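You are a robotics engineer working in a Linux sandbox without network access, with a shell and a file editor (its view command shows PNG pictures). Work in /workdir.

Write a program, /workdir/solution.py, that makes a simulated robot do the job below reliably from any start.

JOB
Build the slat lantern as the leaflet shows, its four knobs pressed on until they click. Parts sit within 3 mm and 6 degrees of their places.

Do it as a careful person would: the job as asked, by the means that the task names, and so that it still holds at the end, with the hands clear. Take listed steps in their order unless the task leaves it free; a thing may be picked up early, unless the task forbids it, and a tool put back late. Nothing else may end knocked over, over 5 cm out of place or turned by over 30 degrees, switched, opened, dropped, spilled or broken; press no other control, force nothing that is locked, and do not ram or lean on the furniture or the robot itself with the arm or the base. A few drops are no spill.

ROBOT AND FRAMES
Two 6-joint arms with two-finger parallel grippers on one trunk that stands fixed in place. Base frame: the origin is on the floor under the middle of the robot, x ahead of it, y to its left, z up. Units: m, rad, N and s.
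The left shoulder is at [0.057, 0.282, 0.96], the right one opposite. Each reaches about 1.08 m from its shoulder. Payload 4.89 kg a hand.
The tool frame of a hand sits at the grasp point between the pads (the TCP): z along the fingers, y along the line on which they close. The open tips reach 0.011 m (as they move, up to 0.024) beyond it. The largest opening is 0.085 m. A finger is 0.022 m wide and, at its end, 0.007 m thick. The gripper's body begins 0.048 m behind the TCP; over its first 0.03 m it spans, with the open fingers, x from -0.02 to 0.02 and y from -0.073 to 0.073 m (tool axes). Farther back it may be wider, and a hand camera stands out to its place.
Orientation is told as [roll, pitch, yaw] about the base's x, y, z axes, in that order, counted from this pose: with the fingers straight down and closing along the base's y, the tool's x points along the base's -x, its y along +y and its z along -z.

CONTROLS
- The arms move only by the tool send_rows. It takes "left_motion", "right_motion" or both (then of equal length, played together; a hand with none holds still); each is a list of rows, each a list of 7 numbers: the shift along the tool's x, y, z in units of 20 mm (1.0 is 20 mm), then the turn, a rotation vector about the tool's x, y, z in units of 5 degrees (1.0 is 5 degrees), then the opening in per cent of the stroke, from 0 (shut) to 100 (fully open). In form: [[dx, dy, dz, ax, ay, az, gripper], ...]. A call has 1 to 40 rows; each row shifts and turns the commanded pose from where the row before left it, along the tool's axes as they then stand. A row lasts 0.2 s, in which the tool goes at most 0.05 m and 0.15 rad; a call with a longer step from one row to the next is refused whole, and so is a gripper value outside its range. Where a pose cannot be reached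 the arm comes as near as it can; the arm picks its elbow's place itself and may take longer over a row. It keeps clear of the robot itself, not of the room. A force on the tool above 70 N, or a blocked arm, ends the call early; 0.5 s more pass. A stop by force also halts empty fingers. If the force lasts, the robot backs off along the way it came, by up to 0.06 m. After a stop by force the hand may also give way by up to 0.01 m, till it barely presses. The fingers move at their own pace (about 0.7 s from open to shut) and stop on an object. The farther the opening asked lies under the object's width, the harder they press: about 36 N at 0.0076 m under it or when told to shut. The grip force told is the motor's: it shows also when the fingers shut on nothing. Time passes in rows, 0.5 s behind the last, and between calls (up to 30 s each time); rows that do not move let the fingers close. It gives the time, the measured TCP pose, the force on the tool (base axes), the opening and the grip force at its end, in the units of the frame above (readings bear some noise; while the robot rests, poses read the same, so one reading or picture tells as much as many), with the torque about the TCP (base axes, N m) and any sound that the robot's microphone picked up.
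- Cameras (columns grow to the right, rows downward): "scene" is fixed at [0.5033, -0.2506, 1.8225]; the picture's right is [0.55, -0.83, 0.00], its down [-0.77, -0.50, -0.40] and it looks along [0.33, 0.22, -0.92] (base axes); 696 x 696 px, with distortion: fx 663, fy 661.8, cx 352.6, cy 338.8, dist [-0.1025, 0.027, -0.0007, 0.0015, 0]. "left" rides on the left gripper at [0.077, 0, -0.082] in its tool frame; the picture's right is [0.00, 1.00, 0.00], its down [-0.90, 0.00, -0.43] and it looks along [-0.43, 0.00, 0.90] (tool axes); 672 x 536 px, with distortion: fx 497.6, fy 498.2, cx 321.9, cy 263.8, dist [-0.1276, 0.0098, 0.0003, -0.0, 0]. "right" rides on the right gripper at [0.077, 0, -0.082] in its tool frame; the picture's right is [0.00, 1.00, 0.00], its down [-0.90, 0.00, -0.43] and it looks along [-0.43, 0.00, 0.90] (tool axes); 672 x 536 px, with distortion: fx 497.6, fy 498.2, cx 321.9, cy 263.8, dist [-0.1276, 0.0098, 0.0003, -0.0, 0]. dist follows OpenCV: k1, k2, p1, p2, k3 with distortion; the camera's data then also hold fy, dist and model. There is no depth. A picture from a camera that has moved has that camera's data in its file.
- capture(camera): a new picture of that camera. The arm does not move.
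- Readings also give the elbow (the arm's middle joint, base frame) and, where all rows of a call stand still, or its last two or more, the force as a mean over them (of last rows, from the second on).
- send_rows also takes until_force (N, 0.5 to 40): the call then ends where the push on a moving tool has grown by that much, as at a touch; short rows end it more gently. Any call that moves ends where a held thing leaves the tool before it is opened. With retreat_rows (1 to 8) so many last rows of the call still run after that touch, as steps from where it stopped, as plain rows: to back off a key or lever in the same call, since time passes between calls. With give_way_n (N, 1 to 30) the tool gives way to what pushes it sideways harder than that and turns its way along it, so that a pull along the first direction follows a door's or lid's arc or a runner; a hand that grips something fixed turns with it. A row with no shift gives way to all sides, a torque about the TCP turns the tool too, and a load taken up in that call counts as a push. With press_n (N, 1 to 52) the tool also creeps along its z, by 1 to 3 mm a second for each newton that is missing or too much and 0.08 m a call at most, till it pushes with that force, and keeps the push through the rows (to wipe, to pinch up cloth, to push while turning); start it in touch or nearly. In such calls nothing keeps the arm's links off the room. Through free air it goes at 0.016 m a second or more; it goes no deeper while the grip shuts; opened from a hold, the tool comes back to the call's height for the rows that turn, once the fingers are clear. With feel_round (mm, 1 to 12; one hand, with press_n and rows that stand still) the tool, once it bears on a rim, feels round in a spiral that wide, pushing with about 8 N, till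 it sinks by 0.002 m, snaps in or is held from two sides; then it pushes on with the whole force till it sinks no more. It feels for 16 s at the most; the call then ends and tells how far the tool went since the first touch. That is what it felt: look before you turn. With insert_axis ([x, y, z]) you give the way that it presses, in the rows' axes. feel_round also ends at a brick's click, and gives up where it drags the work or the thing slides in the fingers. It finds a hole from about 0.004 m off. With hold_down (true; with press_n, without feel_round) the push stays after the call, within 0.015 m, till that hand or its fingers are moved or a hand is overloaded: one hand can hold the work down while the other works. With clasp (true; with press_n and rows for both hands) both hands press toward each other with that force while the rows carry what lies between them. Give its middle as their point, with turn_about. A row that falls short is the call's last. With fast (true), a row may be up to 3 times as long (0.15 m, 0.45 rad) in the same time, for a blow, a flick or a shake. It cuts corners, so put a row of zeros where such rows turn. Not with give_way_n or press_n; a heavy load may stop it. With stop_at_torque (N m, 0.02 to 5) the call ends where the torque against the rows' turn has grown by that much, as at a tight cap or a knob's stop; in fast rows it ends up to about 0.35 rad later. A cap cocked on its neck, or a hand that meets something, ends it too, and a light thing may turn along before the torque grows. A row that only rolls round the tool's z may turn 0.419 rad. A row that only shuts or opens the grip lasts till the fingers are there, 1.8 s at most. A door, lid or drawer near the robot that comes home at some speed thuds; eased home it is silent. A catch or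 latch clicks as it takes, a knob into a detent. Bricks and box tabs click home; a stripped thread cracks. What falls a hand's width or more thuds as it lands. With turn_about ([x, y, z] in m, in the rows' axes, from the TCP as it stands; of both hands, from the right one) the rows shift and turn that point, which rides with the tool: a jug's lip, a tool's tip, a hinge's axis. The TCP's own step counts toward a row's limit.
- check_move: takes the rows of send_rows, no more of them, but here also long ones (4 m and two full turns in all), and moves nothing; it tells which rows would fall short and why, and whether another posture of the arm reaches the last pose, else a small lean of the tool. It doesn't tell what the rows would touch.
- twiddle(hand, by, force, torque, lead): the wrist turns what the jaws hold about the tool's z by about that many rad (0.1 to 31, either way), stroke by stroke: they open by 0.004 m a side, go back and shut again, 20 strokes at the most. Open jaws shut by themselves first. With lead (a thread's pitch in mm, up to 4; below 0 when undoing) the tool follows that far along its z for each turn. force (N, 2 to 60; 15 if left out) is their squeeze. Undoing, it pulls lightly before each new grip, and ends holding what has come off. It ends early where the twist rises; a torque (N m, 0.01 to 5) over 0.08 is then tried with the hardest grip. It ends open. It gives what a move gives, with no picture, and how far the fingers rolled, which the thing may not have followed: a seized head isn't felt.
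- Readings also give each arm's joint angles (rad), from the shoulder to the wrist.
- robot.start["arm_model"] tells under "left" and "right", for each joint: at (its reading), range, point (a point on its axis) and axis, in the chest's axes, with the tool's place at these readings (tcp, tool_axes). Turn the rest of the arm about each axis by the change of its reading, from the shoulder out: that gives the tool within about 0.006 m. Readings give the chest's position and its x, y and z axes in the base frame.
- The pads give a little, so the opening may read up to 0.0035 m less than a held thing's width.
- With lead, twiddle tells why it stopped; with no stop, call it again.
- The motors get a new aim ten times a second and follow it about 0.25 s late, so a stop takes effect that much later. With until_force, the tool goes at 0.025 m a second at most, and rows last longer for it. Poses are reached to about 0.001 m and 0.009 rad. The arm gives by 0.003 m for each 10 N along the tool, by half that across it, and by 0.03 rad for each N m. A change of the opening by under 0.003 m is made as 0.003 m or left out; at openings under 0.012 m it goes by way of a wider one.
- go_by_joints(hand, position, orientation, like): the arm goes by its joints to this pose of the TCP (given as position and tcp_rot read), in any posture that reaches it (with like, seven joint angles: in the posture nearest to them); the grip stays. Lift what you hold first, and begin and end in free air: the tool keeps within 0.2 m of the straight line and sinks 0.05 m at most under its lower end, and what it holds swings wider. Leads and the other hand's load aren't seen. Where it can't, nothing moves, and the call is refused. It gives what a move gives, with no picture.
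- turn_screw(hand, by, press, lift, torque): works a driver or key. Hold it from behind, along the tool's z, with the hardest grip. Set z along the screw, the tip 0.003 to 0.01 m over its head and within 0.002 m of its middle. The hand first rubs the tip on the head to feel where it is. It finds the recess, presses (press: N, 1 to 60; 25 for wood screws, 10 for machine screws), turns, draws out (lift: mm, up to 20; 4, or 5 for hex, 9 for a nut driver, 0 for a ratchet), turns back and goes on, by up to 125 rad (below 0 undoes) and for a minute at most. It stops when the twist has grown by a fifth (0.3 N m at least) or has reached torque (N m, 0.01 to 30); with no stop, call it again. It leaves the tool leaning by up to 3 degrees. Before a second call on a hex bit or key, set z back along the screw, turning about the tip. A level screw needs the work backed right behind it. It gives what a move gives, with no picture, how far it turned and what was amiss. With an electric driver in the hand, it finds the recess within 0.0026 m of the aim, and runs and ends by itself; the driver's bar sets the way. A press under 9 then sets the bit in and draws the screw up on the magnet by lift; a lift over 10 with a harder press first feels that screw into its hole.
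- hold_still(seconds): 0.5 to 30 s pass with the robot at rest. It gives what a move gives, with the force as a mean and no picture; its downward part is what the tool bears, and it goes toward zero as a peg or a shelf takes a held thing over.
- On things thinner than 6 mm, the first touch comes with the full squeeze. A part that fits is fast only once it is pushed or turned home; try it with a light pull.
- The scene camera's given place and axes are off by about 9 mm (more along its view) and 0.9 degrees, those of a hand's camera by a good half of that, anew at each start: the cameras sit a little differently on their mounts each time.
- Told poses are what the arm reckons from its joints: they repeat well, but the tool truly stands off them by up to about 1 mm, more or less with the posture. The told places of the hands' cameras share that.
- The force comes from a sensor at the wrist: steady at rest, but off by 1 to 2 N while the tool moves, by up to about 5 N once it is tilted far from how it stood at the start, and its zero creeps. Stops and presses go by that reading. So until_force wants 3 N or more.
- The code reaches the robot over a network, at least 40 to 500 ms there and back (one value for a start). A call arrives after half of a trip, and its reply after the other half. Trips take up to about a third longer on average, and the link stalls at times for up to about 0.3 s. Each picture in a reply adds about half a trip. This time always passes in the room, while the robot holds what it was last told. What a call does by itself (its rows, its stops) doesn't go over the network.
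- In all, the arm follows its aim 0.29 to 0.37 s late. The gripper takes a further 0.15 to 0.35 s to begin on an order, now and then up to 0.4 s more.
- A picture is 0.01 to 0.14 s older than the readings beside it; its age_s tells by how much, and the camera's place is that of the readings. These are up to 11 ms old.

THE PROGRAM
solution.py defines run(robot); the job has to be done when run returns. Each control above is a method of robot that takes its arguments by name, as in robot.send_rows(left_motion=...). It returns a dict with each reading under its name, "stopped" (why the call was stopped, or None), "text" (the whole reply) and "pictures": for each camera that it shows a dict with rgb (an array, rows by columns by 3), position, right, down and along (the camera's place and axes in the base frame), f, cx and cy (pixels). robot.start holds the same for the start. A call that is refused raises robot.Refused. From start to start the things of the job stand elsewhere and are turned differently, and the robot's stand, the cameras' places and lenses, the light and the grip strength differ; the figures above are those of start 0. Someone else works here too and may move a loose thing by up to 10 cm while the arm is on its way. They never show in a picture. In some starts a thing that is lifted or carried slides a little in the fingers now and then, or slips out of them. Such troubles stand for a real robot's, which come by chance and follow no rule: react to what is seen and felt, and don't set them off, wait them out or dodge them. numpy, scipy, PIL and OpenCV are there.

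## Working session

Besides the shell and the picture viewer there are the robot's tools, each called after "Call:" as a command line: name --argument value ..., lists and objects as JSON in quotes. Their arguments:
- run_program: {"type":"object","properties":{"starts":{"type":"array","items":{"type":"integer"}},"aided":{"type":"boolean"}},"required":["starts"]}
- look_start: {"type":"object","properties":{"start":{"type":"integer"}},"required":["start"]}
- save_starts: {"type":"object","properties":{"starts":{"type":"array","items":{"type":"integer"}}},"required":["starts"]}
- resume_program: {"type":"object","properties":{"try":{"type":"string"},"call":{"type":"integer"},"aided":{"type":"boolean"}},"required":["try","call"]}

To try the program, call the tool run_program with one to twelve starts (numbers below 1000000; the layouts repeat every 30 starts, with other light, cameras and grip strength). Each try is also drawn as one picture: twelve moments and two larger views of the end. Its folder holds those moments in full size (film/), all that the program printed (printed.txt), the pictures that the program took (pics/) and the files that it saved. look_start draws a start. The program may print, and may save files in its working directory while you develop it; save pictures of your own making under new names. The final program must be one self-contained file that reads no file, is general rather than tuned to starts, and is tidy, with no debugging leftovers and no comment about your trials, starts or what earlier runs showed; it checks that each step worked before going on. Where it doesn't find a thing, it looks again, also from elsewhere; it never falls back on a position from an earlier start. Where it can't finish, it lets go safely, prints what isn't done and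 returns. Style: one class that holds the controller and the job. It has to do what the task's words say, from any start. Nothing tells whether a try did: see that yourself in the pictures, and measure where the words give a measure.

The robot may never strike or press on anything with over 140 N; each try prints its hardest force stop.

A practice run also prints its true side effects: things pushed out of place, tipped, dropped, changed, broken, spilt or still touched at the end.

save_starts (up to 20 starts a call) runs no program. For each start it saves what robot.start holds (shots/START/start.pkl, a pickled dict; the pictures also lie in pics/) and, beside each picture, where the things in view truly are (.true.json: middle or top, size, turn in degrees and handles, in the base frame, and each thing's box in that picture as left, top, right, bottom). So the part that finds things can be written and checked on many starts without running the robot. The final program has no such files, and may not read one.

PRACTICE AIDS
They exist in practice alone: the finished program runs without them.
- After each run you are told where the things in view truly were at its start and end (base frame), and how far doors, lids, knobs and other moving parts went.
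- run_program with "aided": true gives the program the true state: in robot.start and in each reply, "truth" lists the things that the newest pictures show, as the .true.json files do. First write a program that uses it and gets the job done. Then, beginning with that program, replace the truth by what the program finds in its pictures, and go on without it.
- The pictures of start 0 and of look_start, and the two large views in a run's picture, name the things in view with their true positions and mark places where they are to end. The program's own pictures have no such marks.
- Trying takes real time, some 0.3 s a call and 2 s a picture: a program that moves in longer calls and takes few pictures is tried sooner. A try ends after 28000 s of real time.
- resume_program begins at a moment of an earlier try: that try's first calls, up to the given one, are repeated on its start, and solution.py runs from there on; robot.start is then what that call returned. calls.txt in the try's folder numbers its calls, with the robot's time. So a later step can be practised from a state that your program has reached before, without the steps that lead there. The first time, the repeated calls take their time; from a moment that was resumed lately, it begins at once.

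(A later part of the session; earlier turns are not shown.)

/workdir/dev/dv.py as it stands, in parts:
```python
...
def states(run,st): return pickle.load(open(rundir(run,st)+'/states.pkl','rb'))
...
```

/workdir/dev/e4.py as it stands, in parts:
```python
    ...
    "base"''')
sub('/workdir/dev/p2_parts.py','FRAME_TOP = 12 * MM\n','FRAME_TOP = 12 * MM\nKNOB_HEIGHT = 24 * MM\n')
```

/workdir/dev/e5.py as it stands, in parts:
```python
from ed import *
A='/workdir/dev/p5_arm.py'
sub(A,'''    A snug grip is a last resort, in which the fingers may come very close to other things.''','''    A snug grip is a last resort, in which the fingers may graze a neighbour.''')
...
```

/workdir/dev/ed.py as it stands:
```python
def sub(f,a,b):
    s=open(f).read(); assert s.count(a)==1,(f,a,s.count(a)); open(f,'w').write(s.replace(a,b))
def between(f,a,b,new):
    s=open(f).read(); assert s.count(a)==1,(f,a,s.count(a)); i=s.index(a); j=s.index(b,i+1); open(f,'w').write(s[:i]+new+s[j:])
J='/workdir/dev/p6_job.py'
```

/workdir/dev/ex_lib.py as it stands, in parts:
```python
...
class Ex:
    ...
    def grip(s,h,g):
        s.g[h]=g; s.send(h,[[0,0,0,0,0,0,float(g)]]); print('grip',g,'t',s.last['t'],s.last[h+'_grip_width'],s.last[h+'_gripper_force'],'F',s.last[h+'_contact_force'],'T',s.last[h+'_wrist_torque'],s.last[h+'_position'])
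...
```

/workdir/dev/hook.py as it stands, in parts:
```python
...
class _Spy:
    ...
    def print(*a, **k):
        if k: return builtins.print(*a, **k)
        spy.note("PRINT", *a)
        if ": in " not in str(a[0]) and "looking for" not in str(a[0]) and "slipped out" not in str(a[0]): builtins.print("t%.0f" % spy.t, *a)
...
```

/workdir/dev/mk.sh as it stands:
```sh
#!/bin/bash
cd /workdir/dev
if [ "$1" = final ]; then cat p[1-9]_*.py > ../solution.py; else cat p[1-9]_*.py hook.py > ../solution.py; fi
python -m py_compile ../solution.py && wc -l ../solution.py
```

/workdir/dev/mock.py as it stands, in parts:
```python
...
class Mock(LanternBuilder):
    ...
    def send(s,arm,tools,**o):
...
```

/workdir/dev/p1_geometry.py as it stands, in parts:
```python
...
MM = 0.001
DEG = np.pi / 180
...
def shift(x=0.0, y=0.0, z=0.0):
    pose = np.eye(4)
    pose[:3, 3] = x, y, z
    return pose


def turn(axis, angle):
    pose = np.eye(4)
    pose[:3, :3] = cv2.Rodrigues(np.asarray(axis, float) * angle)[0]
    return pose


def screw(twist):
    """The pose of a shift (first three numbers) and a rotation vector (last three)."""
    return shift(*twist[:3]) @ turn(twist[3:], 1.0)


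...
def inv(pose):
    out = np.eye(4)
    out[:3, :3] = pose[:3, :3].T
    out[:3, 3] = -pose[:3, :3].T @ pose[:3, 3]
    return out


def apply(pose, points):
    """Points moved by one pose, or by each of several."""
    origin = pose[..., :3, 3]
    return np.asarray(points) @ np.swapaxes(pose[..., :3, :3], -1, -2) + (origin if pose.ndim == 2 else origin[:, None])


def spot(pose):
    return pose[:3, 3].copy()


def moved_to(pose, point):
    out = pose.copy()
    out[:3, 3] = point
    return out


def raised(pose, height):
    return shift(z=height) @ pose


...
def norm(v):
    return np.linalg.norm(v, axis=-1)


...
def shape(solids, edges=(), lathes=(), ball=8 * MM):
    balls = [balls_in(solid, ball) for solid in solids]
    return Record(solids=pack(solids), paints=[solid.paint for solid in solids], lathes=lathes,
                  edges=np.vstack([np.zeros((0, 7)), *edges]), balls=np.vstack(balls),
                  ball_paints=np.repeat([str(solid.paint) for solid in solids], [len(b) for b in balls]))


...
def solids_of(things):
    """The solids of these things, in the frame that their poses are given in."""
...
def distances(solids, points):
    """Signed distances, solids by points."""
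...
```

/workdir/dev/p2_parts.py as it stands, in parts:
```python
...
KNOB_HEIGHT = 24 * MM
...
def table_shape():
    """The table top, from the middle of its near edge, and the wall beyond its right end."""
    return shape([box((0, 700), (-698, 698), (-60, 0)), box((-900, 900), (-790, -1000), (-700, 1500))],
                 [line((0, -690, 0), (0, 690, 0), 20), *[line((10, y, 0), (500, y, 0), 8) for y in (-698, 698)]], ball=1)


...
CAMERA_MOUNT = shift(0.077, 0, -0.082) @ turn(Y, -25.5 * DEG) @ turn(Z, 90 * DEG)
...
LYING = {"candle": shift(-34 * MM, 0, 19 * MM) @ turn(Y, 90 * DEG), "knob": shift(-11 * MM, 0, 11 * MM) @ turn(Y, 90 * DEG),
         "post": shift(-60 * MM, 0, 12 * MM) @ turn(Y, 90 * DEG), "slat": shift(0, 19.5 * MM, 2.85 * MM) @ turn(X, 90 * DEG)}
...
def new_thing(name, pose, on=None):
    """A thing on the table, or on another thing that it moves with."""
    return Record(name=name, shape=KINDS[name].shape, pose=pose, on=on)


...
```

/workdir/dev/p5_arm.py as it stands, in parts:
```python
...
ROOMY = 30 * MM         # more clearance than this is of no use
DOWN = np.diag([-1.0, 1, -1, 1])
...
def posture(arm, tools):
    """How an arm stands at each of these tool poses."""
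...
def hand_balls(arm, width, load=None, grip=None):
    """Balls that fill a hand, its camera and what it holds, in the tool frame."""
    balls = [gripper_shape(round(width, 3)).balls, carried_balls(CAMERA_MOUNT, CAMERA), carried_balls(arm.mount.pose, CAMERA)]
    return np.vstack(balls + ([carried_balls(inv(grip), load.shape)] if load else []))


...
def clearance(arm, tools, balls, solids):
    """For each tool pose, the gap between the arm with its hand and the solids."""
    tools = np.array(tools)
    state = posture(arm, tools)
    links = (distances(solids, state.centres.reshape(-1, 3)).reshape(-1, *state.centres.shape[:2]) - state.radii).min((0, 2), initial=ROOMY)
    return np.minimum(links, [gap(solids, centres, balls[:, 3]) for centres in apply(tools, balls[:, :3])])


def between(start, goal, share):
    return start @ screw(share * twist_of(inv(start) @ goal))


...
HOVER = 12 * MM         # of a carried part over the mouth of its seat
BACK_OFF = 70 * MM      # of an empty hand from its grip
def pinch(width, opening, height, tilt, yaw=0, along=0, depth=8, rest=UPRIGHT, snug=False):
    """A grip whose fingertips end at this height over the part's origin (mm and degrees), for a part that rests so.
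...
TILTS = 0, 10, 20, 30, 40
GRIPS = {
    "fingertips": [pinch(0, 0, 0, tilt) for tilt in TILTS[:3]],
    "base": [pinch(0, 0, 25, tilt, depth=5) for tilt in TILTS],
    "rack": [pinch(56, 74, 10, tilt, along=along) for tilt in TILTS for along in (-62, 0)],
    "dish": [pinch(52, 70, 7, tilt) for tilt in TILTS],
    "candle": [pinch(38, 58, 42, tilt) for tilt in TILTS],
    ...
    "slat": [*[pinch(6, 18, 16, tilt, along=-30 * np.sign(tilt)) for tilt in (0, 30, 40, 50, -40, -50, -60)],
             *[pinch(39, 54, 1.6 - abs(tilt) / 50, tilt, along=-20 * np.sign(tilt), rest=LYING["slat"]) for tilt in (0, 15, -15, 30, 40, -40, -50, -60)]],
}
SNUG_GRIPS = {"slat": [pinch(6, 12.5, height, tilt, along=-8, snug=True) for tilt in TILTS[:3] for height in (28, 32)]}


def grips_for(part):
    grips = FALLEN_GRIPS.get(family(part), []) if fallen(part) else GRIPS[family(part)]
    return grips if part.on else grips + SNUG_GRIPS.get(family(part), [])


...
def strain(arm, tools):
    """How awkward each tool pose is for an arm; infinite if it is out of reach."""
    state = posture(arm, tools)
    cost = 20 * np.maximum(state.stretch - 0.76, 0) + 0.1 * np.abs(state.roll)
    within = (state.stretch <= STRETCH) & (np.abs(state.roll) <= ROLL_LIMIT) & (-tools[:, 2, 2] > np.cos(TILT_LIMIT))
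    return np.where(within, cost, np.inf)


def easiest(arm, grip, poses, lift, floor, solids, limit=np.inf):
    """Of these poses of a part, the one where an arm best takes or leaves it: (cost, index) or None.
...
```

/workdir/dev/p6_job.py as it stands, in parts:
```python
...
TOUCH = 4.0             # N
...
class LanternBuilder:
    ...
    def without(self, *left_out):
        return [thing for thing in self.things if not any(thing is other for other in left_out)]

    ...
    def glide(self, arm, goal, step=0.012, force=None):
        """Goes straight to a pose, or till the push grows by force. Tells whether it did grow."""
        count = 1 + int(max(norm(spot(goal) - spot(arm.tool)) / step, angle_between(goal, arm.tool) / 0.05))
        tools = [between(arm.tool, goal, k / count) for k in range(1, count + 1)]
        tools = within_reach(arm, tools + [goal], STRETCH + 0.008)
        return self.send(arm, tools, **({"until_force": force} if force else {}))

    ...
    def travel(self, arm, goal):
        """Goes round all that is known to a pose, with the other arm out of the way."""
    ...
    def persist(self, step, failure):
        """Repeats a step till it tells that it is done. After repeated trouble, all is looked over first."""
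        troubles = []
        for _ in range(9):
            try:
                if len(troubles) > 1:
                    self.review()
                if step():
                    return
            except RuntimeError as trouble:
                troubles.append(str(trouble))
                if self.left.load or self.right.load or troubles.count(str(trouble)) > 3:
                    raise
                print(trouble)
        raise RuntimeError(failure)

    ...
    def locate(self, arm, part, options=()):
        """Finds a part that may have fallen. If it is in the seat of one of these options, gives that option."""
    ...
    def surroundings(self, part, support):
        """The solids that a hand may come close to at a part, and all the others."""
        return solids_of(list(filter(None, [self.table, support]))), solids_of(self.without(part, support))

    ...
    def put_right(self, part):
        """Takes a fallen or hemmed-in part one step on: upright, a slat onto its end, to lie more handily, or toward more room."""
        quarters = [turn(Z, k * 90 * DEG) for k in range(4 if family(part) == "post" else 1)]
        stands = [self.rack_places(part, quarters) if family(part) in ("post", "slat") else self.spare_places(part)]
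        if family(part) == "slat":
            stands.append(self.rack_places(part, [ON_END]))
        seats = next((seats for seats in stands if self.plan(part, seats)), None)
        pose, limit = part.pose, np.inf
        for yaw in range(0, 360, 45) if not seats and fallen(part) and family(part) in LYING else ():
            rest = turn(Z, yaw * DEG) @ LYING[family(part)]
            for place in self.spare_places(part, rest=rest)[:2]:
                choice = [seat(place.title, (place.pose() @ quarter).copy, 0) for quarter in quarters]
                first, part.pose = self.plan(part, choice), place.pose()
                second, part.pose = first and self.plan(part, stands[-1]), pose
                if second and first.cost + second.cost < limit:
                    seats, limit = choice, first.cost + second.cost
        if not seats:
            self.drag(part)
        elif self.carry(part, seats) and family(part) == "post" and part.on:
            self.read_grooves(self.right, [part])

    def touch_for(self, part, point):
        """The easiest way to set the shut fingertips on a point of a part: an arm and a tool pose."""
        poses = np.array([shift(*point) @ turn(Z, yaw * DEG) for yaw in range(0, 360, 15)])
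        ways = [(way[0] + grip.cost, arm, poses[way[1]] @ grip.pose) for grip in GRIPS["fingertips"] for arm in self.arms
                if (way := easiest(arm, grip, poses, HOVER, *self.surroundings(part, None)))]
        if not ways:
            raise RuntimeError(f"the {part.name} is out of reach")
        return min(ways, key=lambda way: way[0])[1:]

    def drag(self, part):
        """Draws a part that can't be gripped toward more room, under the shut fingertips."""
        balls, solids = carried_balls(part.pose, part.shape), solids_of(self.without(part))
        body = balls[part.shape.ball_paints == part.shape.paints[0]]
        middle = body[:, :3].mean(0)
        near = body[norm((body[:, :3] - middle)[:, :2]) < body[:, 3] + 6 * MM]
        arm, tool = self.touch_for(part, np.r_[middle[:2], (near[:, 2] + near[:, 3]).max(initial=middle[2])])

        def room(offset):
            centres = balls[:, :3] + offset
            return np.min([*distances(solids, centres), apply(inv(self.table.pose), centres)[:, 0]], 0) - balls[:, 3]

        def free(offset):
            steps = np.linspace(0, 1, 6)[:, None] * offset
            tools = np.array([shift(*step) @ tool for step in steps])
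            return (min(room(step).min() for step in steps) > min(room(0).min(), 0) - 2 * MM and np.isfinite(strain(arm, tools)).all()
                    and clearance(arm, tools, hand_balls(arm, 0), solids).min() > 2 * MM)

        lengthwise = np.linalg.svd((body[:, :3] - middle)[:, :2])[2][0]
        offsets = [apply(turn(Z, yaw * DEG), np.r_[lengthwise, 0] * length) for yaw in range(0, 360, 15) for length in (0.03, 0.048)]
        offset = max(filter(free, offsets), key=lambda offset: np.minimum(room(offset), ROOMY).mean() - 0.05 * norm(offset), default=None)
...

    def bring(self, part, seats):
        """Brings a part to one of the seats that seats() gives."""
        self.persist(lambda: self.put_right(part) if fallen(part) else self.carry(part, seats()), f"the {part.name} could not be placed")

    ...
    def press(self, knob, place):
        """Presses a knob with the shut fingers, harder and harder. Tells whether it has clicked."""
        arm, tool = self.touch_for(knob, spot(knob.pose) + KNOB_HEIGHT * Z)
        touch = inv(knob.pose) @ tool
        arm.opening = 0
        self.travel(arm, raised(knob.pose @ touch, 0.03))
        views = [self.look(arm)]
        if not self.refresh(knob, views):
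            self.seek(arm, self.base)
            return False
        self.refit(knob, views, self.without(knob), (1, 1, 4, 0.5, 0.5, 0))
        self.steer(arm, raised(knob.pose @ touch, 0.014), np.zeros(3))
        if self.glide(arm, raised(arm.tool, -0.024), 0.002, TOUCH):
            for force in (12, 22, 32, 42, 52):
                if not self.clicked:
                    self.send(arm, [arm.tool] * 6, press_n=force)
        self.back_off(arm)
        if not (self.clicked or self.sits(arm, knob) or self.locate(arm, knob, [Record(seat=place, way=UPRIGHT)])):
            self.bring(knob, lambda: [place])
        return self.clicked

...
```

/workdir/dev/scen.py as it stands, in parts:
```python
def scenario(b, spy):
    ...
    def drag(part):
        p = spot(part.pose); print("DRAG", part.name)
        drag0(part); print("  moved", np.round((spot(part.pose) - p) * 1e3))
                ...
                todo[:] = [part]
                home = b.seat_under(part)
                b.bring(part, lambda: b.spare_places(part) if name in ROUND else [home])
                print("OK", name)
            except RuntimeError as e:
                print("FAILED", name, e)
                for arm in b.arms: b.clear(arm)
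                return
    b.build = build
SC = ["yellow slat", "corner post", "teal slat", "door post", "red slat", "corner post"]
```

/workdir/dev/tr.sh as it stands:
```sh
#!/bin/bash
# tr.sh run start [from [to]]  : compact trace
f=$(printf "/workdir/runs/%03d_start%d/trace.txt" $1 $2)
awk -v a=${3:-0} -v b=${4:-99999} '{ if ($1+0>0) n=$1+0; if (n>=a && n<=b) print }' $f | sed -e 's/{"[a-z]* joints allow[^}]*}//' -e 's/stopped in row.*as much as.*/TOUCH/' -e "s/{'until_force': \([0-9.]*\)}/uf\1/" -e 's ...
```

```bash
cd /workdir/dev && W=170 ./tr.sh 16 12 130 186 | grep -E "TAKE|FOUND|blocked|PRINT|travel" | grep -v TEXT | cut -c1-165 | head -30; echo;  W=170 ./tr.sh 16 15 205 238 | grep -E "TAKE|FOUND|blocked|PRINT|travel" | grep -v TEXT | cut -c1-165 | head -20; python - <<'EOF'
import pickle,numpy as np
for st in (12,15):
    M=pickle.load(open('../runs/016_start%d/moves.pkl'%st,'rb'))
    for k,stack,h,t,kw,r in M:
        if r['stopped'] and 'blocked' in r['stopped']: print(st,k,r[h+'_position'],r[h+'_tcp_rot'],r[h+'_joint angles'],r[h+'_elbow'])
    S=pickle.load(open('../runs/016_start%d/states.pkl'%st,'rb')); print(S[-1]['before'][-1][1][:3,3])
EOF
ls ../runs/016_start12/film
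```

```text
130 t267 R bring/put_right/carry/put/travel r31 p [870.9,-518.7,784.2] F [-0.5,0.0,0.8] w 24.0 
152 t295 R bring/put_right/carry/sits/peer/travel r15 p [884.7,-428.9,842.5] F [0.2,-0.5,1.0] w 39.9 
 TAKE corner post right w24 tilt 60->30 its rack cost 1.1
154 t299 R bring/put_right/carry/take/take/take/reach_for/travel r21 p [873.3,-535.1,806.9] F [0.5,0.8,1.0] w 39.9 stopped in row 14 (right hand): the arm was blocke
PRINT the right arm stopped in row 14 (right hand): the arm was blocked (forearm on something outside); the commanded pose is now the measured one
 TAKE corner post right w24 tilt 60->30 its rack cost 1.1
155 t300 R bring/put_right/carry/take/take/take/reach_for/travel r10 p [873.4,-532.2,806.9] F [0.9,0.1,0.9] w 39.9 stopped in row 3 (right hand): the arm was blocked
PRINT the right arm stopped in row 3 (right hand): the arm was blocked (forearm on something outside); the commanded pose is now the measured one
156 t304 R bring/review/overview/travel/travel r17 p [540.2,-362.9,1119.5] F [0.5,-0.2,0.5] w 39.9 {'the right forearm leant on something,up to 16 N': '','hardest pr
157 t306 L bring/review/overview/travel r8 p [660.1,450.6,1149.7] F [0.0,-0.5,0.1] w 85.2 {'hardest press of base,trunk or arm so far': '62 N','stops so far': 2}
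159 t310 L bring/review/overview/travel r11 p [660.8,149.6,1149.2] F [-0.2,0.3,0.5] w 85.2 {'hardest press of base,trunk or arm so far': '62 N','stops so far': 2}
161 t312 L bring/review/overview/travel/travel r10 p [539.4,359.6,1120.1] F [0.1,-0.4,0.0] w 85.2 {'hardest press of base,trunk or arm so far': '62 N','stops so far'
162 t316 R bring/review/overview/travel r11 p [659.5,-120.1,1150.8] F [-0.2,-0.4,0.7] w 85.2 {'hardest press of base,trunk or arm so far': '62 N','stops so far': 2}
164 t318 R bring/review/overview/travel r10 p [659.6,-380.5,1151.3] F [-0.1,0.4,0.4] w 85.2 {'hardest press of base,trunk or arm so far': '62 N','stops so far': 2}
 TAKE corner post right w24 tilt 60->30 its rack cost 1.1
166 t324 R bring/put_right/carry/take/take/take/reach_for/travel r25 p [837.6,-531.0,853.4] F [0.5,0.2,1.0] w 39.9 stopped in row 15 (right hand): the arm was blocke
PRINT the right arm stopped in row 15 (right hand): the arm was blocked; the commanded pose is now the measured one
167 t328 R bring/review/overview/travel/travel r16 p [539.5,-360.2,1118.9] F [0.1,-0.2,0.6] w 39.9 {'the right forearm leant on something,up to 5 N': '','hardest pre
168 t330 L bring/review/overview/travel r8 p [660.3,449.8,1150.0] F [-0.2,0.0,-0.3] w 85.2 {'hardest press of base,trunk or arm so far': '62 N','stops so far': 3}
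170 t333 L bring/review/overview/travel r11 p [660.2,149.8,1150.1] F [0.2,0.3,0.0] w 85.2 {'hardest press of base,trunk or arm so far': '62 N','stops so far': 3}
172 t336 L bring/review/overview/travel/travel r10 p [539.0,359.4,1119.5] F [0.2,-0.3,-0.1] w 85.2 {'hardest press of base,trunk or arm so far': '62 N','stops so far
173 t339 R bring/review/overview/travel r11 p [659.4,-119.6,1150.8] F [-0.3,-0.3,0.7] w 85.2 {'hardest press of base,trunk or arm so far': '62 N','stops so far': 3}
175 t342 R bring/review/overview/travel r10 p [661.4,-380.6,1150.2] F [-0.1,0.3,1.2] w 85.2 {'hardest press of base,trunk or arm so far': '62 N','stops so far': 3}
 TAKE corner post right w24 tilt 60->30 its rack cost 1.1
177 t347 R bring/put_right/carry/take/take/take/reach_for/travel r26 p [835.7,-531.3,853.7] F [0.6,0.2,1.4] w 39.9 stopped in row 16 (right hand): the arm was blocke
PRINT the right arm stopped in row 16 (right hand): the arm was blocked; the commanded pose is now the measured one
178 t351 R bring/review/overview/travel/travel r16 p [540.2,-359.7,1119.3] F [0.4,-0.4,0.5] w 39.9 {'the right forearm leant on something,up to 7 N': '','hardest pre
179 t353 L bring/review/overview/travel r8 p [660.4,449.5,1149.6] F [-0.1,-0.2,-0.3] w 85.2 {'hardest press of base,trunk or arm so far': '62 N','stops so far': 4}
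181 t356 L bring/review/overview/travel r11 p [659.7,150.8,1151.0] F [-0.2,-0.2,0.4] w 85.2 {'hardest press of base,trunk or arm so far': '62 N','stops so far': 4}
183 t360 L bring/review/overview/travel/travel r10 p [539.7,359.3,1120.0] F [0.6,-0.5,0.0] w 85.2 {'hardest press of base,trunk or arm so far': '62 N','stops so far'

205 t483 R bring/put_right/drag/drag/locate/glances/peer/travel r11 p [818.4,-383.1,959.9] F [0.4,0.3,-0.2] w 85.1 
 FOUND corner post ([813.2,-396.7,752.5],'z',[1.0,-0.09,-0.01],'x',[0.01,0.0,1.0]) 0.86/813
PRINT moved [ 25. -17. 0.]
 TAKE corner post right w24 tilt 15->15 a spare place cost 2.7
207 t500 R bring/put_right/carry/take/take/take/reach_for/travel r19 p [889.7,-403.5,839.0] F [0.7,-0.2,0.7] w 40.0 
218 t520 R bring/put_right/carry/put/travel r29 p [670.7,-658.3,783.2] F [0.2,0.0,-0.6] w 24.1 
231 t540 R bring/put_right/carry/sits/peer/travel r19 p [726.8,-620.0,841.0] F [0.1,0.2,0.0] w 40.0 
 TAKE corner post right w24 tilt 60->30 its rack cost 0.9
233 t546 R bring/put_right/carry/take/take/take/reach_for/travel r25 p [618.9,-710.6,804.2] F [0.2,-1.0,-1.6] w 40.0 stopped in row 18 (right hand): the arm was bloc
PRINT the right arm stopped in row 18 (right hand): the arm was blocked; the commanded pose is now the measured one
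 TAKE corner post right w24 tilt 60->30 its rack cost 0.9
234 t548 R bring/put_right/carry/take/take/take/reach_for/travel r10 p [618.6,-698.4,804.8] F [0.3,-0.6,-1.6] w 40.0 stopped in row 3 (right hand): the arm was block
PRINT the right arm stopped in row 3 (right hand): the arm was blocked (hand on something outside); the commanded pose is now the measured one
PRINT FAILED corner post the corner post could not be placed
235 t549 L clear/travel r3 p [540.2,360.5,1119.7] F [-0.7,0.8,-0.7] w 18.1 {'hardest press of base,trunk or arm so far': '49 N','stops so far': 2}
236 t554 R clear/travel r20 p [540.1,-359.7,1119.4] F [0.5,0.5,-0.1] w 40.0 {'hardest press of base,trunk or arm so far': '49 N','stops so far': 2}
237 t556 L clear/travel r3 p [540.2,360.3,1119.7] F [0.1,0.8,0.0] w 18.1 {'hardest press of base,trunk or arm so far': '49 N','stops so far': 2}
238 t557 R clear/travel r3 p [540.0,-359.8,1120.6] F [0.4,0.4,-0.4] w 40.0 {'hardest press of base,trunk or arm so far': '49 N','stops so far': 2}
PRINT Not done: dish,candle,corner post,door post,corner post,door post,red slat,yellow slat,teal slat,red slat,yellow slat,teal slat,red slat,yellow slat,teal slat,
12 154 [0.8733, -0.5351, 0.8069] [0.38, 0.794, -1.064] [-0.508, 1.175, 0.0, 0.682, 1.344, 0.843, 0.518] [0.4059, -0.6049, 1.124]
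12 155 [0.8734, -0.5322, 0.8069] [0.353, 0.822, -1.105] [-0.508, 1.183, 0.0, 0.668, 1.321, 0.833, 0.543] [0.4069, -0.6052, 1.1201]
12 166 [0.8376, -0.531, 0.8534] [0.33, 0.854, -1.149] [-0.531, 1.031, 0.0, 0.853, 1.321, 0.826, 0.545] [0.378, -0.5991, 1.178]
12 177 [0.8357, -0.5313, 0.8537] [0.332, 0.854, -1.144] [-0.532, 1.028, 0.0, 0.86, 1.321, 0.827, 0.539] [0.3769, -0.5992, 1.1798]
12 188 [0.8363, -0.5319, 0.8528] [0.321, 0.85, -1.154] [-0.531, 1.03, 0.0, 0.855, 1.321, 0.833, 0.546] [0.3779, -0.599, 1.179]
12 199 [0.8366, -0.5325, 0.8557] [0.341, 0.843, -1.138] [-0.532, 1.023, 0.0, 0.864, 1.332, 0.829, 0.539] [0.3759, -0.5983, 1.1821]
[ 0.60958199 -0.07894463  0.74      ]
15 233 [0.6189, -0.7106, 0.8042] [0.452, 0.803, -1.759] [-1.009, 0.653, 0.0, 1.855, 2.232, 0.707, 0.817] [0.2031, -0.6349, 1.2979]
15 234 [0.6186, -0.6984, 0.8048] [0.428, 0.832, -1.801] [-1.002, 0.642, 0.0, 1.887, 2.255, 0.689, 0.862] [0.203, -0.6309, 1.3]
[ 0.61011869 -0.1274721   0.74      ]
00_0s.png
01_17s.png
02_53s.png
03_74s.png
04_90s.png
05_111s.png
06_141s.png
07_184s.png
08_226s.png
09_281s.png
10_351s.png
11_402s.png
```

View /workdir/runs/016_start12/film.png

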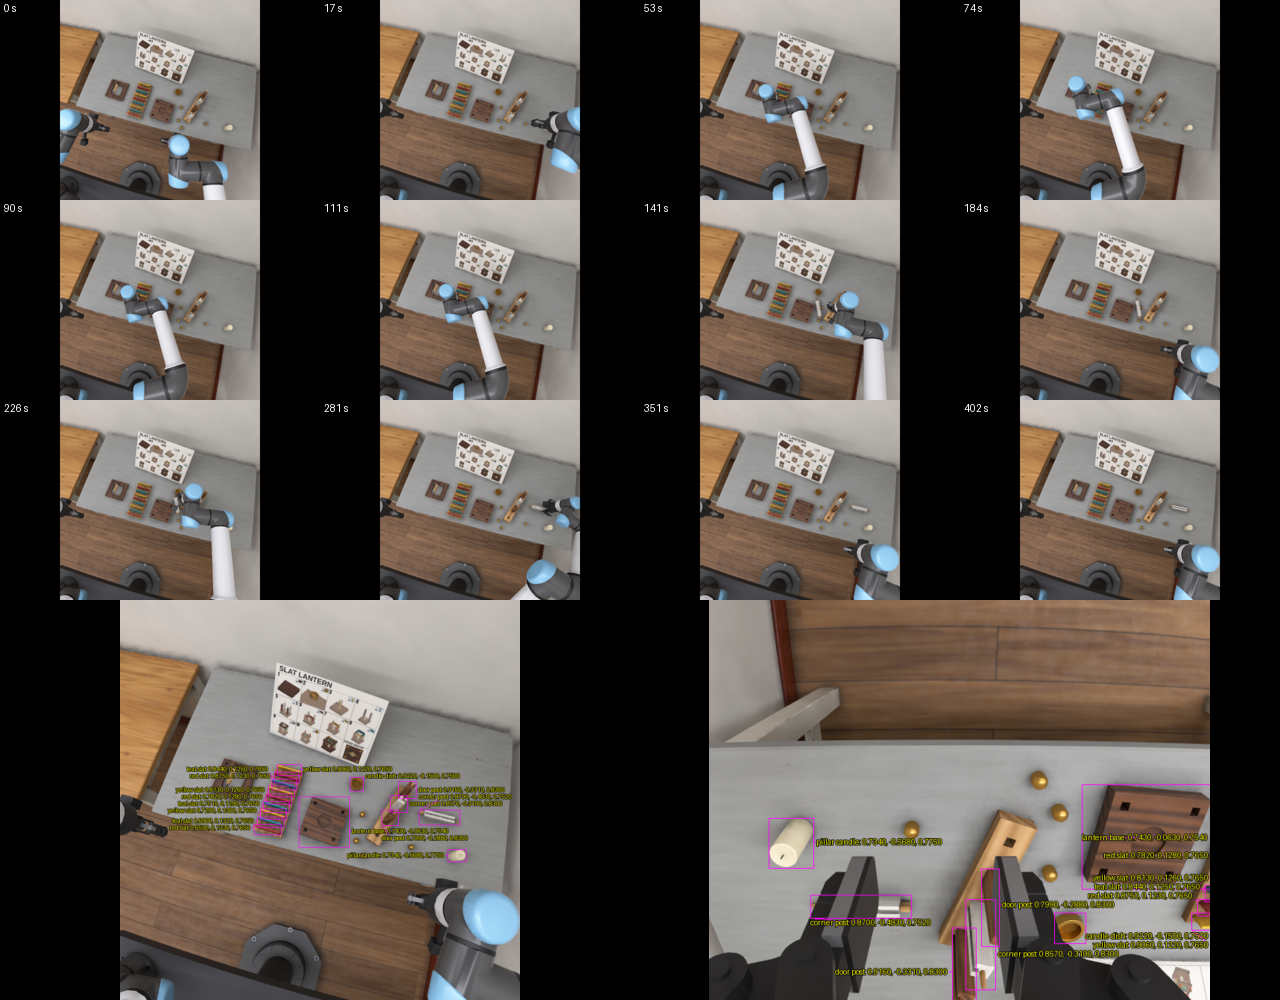

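```bash
cd /workdir/dev && cat > t30.py <<'EOF'
from dv import *
for st,ks in ((12,(154,166)),(15,(233,234))):
    M=pickle.load(open('../runs/016_start%d/moves.pkl'%st,'rb'))
    S=pickle.load(open('../runs/016_start%d/states.pkl'%st,'rb'))
    arm=Record(side=-1,shoulder=np.array([.06,-.42,.96]))
    for k,stack,h,t,kw,r in M:
        if k in ks:
            T=shift(*r['right_position'])@screw(np.r_[0,0,0,Rotation.from_euler('xyz',r['right_tcp_rot']).as_rotvec()])@DOWN
            P=posture(arm,np.array([T])); print(st,k,'z',np.round(T[:3,2],2),'x',np.round(T[:3,0],2),'elbow',r['right_elbow'],np.round(P.centres[0,0],3))
            print('   end,bend,wrist',np.round(P.centres[0,[8,10,12]],3).tolist(),'cam',np.round(spot(T@CAMERA_MOUNT),3))
            things=[new_thing(n,p) for n,p,o in S[-1]['before']]
            for t in things:
                d=distances(solids_of([t]),P.centres[0]).min(0)-P.radii
                if d.min()<.06: print('    ',t.name,np.round(d.min(),3),d.argmin())
EOF
python t30.py
```

```text
12 154 z [ 0.    0.76 -0.65] x [-0.34  0.61  0.71] elbow [0.4059, -0.6049, 1.124] [ 0.4  -0.61  1.12]
   end,bend,wrist [[0.731, -0.794, 1.014], [0.796, -0.676, 1.014], [0.873, -0.719, 0.964]] cam [ 0.85 -0.55  0.92]
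     table 0.015 8
12 166 z [ 0.    0.78 -0.62] x [-0.27  0.6   0.75] elbow [0.378, -0.5991, 1.178] [ 0.37 -0.6   1.18]
   end,bend,wrist [[0.696, -0.793, 1.057], [0.764, -0.678, 1.057], [0.837, -0.721, 1.004]] cam [ 0.82 -0.55  0.96]
     table 0.016 8
15 233 z [ 0.55  0.55 -0.62] x [0.13 0.68 0.72] elbow [0.2031, -0.6349, 1.2979] [ 0.2  -0.64  1.3 ]
   end,bend,wrist [[0.321, -0.835, 0.982], [0.434, -0.763, 0.982], [0.486, -0.845, 0.955]] cam [ 0.58 -0.7   0.91]
     table 0.013 12
15 234 z [ 0.56  0.56 -0.61] x [0.15 0.66 0.74] elbow [0.203, -0.6309, 1.3] [ 0.2  -0.64  1.3 ]
   end,bend,wrist [[0.319, -0.825, 0.98], [0.432, -0.753, 0.98], [0.484, -0.834, 0.953]] cam [ 0.58 -0.69  0.91]
     table 0.023 12
```

View /workdir/runs/016_start15/film/11_558s.png

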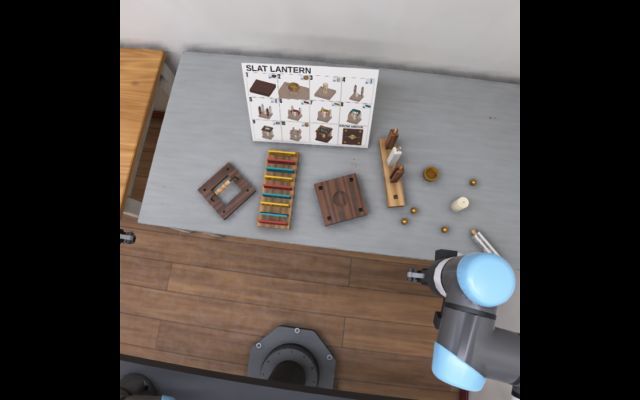

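```bash
cd /workdir/dev && cat > e6.py <<'EOF'
from ed import *
A='/workdir/dev/p5_arm.py'
sub('/workdir/dev/p2_parts.py','(-790, -1000)','(-745, -1000)')
sub(J,'for _ in range(9):','for _ in range(14):')
sub(J,'self.drag(part)','self.nudge(part)')
between(J,'    def touch_for(','    def bring(','''    def touch_for(self, part, point):
        """The easiest way to bring the shut fingertips to a point at a part: an arm and a tool pose, or None."""
        poses = np.array([shift(*point) @ turn(Z, yaw * DEG) for yaw in range(0, 360, 15)])
        ways = [(way[0] + grip.cost, arm, poses[way[1]] @ grip.pose) for grip in GRIPS["fingertips"] for arm in self.arms
                if (way := easiest(arm, grip, poses, HOVER, *self.surroundings(part, None)))]
        return min(ways, key=lambda way: way[0])[1:] if ways else None

    def nudge(self, part):
        """Pushes a part that can't be gripped toward more room, or else draws it there under the fingertips."""
        solids = solids_of(self.without(part))
        for move in nudges(part, solids, self.table):
            arm, tool = self.touch_for(part, move.point) or (None, None)
            if arm:
                tools = np.array([shift(*share * move.stroke) @ tool for share in np.linspace(0, 1, 12)])
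                if np.isfinite(strain(arm, tools)).all() and clearance(arm, tools, hand_balls(arm, 0), solids).min() > 1.5 * MM:
                    break
        else:
            raise RuntimeError(f"the {part.name} can't be taken up")
        arm.opening = 0
        self.travel(arm, raised(tool, 0.035))
        touched = self.glide(arm, raised(tool, -8 * MM if move.drawn else 0), 0.003, TOUCH)
        if touched and move.drawn:
            self.send(arm, [moved_to(arm.tool, spot(arm.tool) + spot(end) - spot(tool)) for end in tools], press_n=TOUCH)
        elif not touched:
            self.glide(arm, tools[-1], 0.004, force=2 * TOUCH)
        self.glide(arm, raised(arm.tool, BACK_OFF))
        self.locate(arm, part)

''')
sub(J,'''        arm, tool = self.touch_for(knob, spot(knob.pose) + KNOB_HEIGHT * Z)
''','''        arm, tool = self.touch_for(knob, spot(knob.pose) + KNOB_HEIGHT * Z) or (None, None)
        if not arm:
            raise RuntimeError("the knob is out of reach")
''')
open(A,'a').write('''

def nudges(part, solids, table):
    """Free moves of a part toward more room, the best first: where the fingertips begin, and their stroke."""
    centres, radii = apply(part.pose, part.shape.balls[:, :3]), part.shape.balls[:, 3]
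    middle = centres[part.shape.ball_paints == part.shape.paints[0]].mean(0)
    top = (centres[:, 2] + radii)[norm((centres - middle)[:, :2]) < radii + 6 * MM].max(initial=middle[2])
    low = (middle[2] + (centres[:, 2] - radii).min()) / 2 + 1.5 * MM
    lengthwise = np.r_[np.linalg.svd((centres - middle)[:, :2])[2][0], 0]

    def room(offset):
        return np.min([*distances(solids, centres + offset), apply(inv(table.pose), centres + offset)[:, 0]], 0) - radii

    moves = []
    for yaw, length in itertools.product(range(0, 360, 30), (15 * MM, 36 * MM)):
        way = apply(turn(Z, yaw * DEG), lengthwise)
        if min(room(share * length * way).min() for share in (0.25, 0.5, 0.75, 1)) > min(room(0).min(), 0) - 2.5 * MM:
            gain = np.minimum(room(length * way), ROOMY).mean() - np.minimum(room(0), ROOMY).mean()
            moves.append(Record(gain=0.5 * gain, drawn=True, point=np.r_[middle[:2], top], stroke=length * way))
            if yaw % 90 == 0:
                behind = middle - (((middle - centres) @ way + radii).max() + 16 * MM) * way
                moves.append(Record(gain=gain, drawn=False, point=np.r_[behind[:2], low], stroke=(length + 7 * MM) * way))
    return sorted(moves, key=lambda move: -move.gain)
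''')
between(A,'SNUG_GRIPS = ','def grips_for','''SNUG_GRIPS = {
    "slat": [pinch(6, 12.5, height, tilt, along=-8, snug=True) for tilt in TILTS[:3] for height in (28, 32)],
    "post": [pinch(24, 31, height, 90, yaw, depth=4, snug=True) for height in (20, 60, 100) for yaw in (0, 90, 180, 270)],
}


''')
sub(A,'''             *[pinch(39, 54, 1.6''','''             pinch(6, 18, 24, 0, along=-34), *[pinch(39, 50, 1.6, 0, along=along, rest=LYING["slat"]) for along in (-34, 34)],
             *[pinch(39, 54, 1.6''')
EOF
python e6.py && ./mk.sh && sed -i 's/b\.drag/b.nudge/g' scen.py && OMP_NUM_THREADS=1 python mock.py 2>&1 | cut -c1-110 | grep -E "FAIL|L[1-4]0|\(" ; cat t26.py; python t26.py 16 23:64:teal_slat 23:58:teal_slat 23:53:teal_slat 0:80:door_post
```

```text
2094 ../solution.py
0: 745s cpu 11s [base -69 9] dpR10 ysL10 tsL10 kkR30 
1: 795s cpu 11s [base -39 -10] dpR10 rsL10(2.7) [slat -49 29] [slat 49 -29] kkR10 kkR10 kkR30 
2: 859s cpu 12s [base -169 39] ddR10 dpR10 [slat -79 9] [slat -39 0] ysL10 [slat 119 -9] tsR10 kkR10 kkR20 
3: 804s cpu 11s [base -199 -20] kkR0* ddR20 dpR10 ysL10 kkR10 
4: 870s cpu 12s [base -109 -10] ddR0* ccL30 cpR10 dpR20 [slat -69 19] [slat 69 -19] kkR20 kkR10 
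5: 871s cpu 12s [base -149 19] kkL0* [slat -39 9] ysL10 [slat 39 -9] kkL10 
6: 776s cpu 11s [base -179 19] ccR0* ddR10 dpR10 ysL10 
7: 869s cpu 12s [base -189 29] kkR0* dpR10 rsL10(2.4) [slat -39 29] ysL10 [slat 39 -29] kkR20 
8: 750s cpu 10s [base -109 -60] ddL40 cpR10 dpR20 kkR10 kkR30 
9: 853s cpu 11s [base -49 29] ccL40 cpR10 [post -79 -30] dpR10 [post 79 30] [slat -39 19] [slat 39 -19] kkR10 
13: 831s cpu 11s [base -109 9] dpR10 rsL10(2.5) [slat -29 69] ysR10 [slat 29 -69] kkR20 kkR20 
14: 816s cpu 11s [base -109 -10] dpR10 [slat -89 29] [slat 89 -29] ffL20 kkR10 
15: 789s cpu 12s [base -59 49] cpR10 dpR20 ysL10 ysL10 
17: 836s cpu 11s [base -139 -40] ddR0* cpR20 dpR20 [slat -19 9] ysL10 tsL10 [slat 19 -9] kkR10 kkR10 kkR30 
19: 828s cpu 11s [base -99 -40] kkR0* cpR10 dpR20 rsL10(2.6) [slat -59 0] [slat 59 0] kkR10 kkR10 
23: 767s cpu 10s [base -69 29] dpR10 ysL10 
24: 815s cpu 11s [base -39 9] ddR20 cpR10 dpR10 [slat -89 29] ysL10 [slat 89 -29] kkR20 
25: 866s cpu 11s [base -199 29] ddR0* ccR20 dpR10 [slat -69 29] ysL10 [slat 69 -29] kkR20 
26: 814s cpu 11s [base -129 -90] ddR0* ccR0* dpR10 kkL30 kkR10 kkR20 
27: 783s cpu 10s [base -139 -20] ddR0* ccR30 dpR10 ysL10 kkL40 kkR10 
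28: 831s cpu 11s [base -69 49] ccR30 dpR10 [slat -89 39] ysL10 [slat 89 -39] 
29: 807s cpu 11s [base -109 9] kkL0* ddR10 cpR10 dpR10 ysL10 
from dv import *
def crop(run,st,k,name,h=130):
    v,T=state(run,st,k); 
    c=[t for t in T if t.name==name]; t=min(c,key=lambda t:(t.on is not None,norm(spot(t.pose)-spot(v.tool))))
    im=draw(v,T,2,.8); p=pixels_of(v,apply(t.pose,t.shape.balls[:,:3]).mean(0)[None])[0]
    x,y=np.clip(p,h,(672-h,536-h)).astype(int); im=im[2*(y-h):2*(y+h),2*(x-h):2*(x+h)].copy()
    cv2.putText(im,f'{st}#{k}',(5,30),0,1,(255,0,255),2); return cv2.resize(im,(380,380),interpolation=cv2.INTER_AREA)
if __name__=='__main__':
    L=[a.split(':') for a in sys.argv[2:]]
    mosaic([crop(int(sys.argv[1]),int(a[0]),int(a[1]),a[2].replace('_',' '),*map(int,a[3:])) for a in L],4,'../tmp/a.png',1)
```

View /workdir/tmp/a.png

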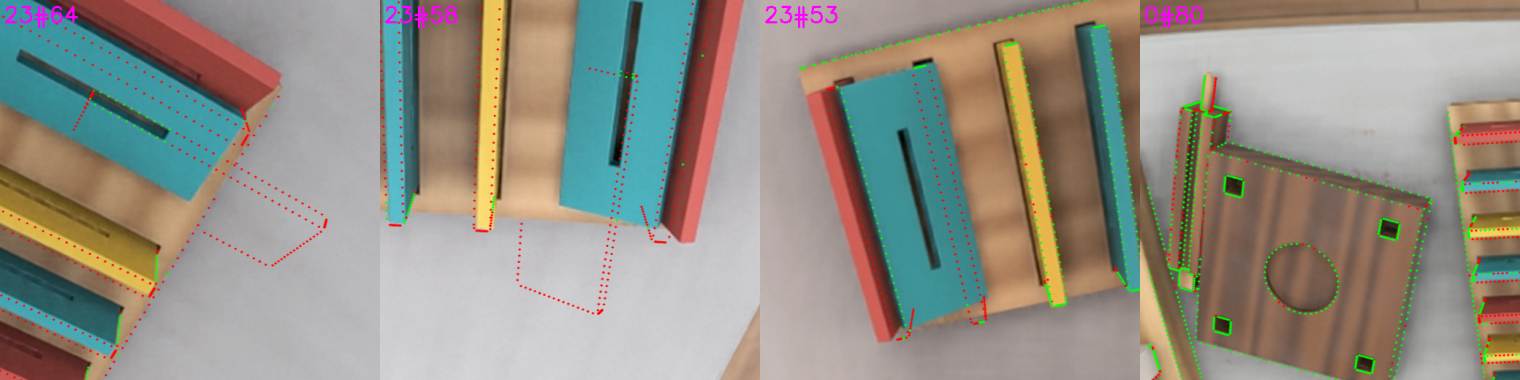

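```bash
cd /workdir/dev && sed -i 's/    b.build = build$/    b.build = build; b.left_to_do = []/' scen.py && ./mk.sh && cat scen.py >> ../solution.py && rm -f ../runs/016*/states.pkl
```

```text
2094 ../solution.py
```

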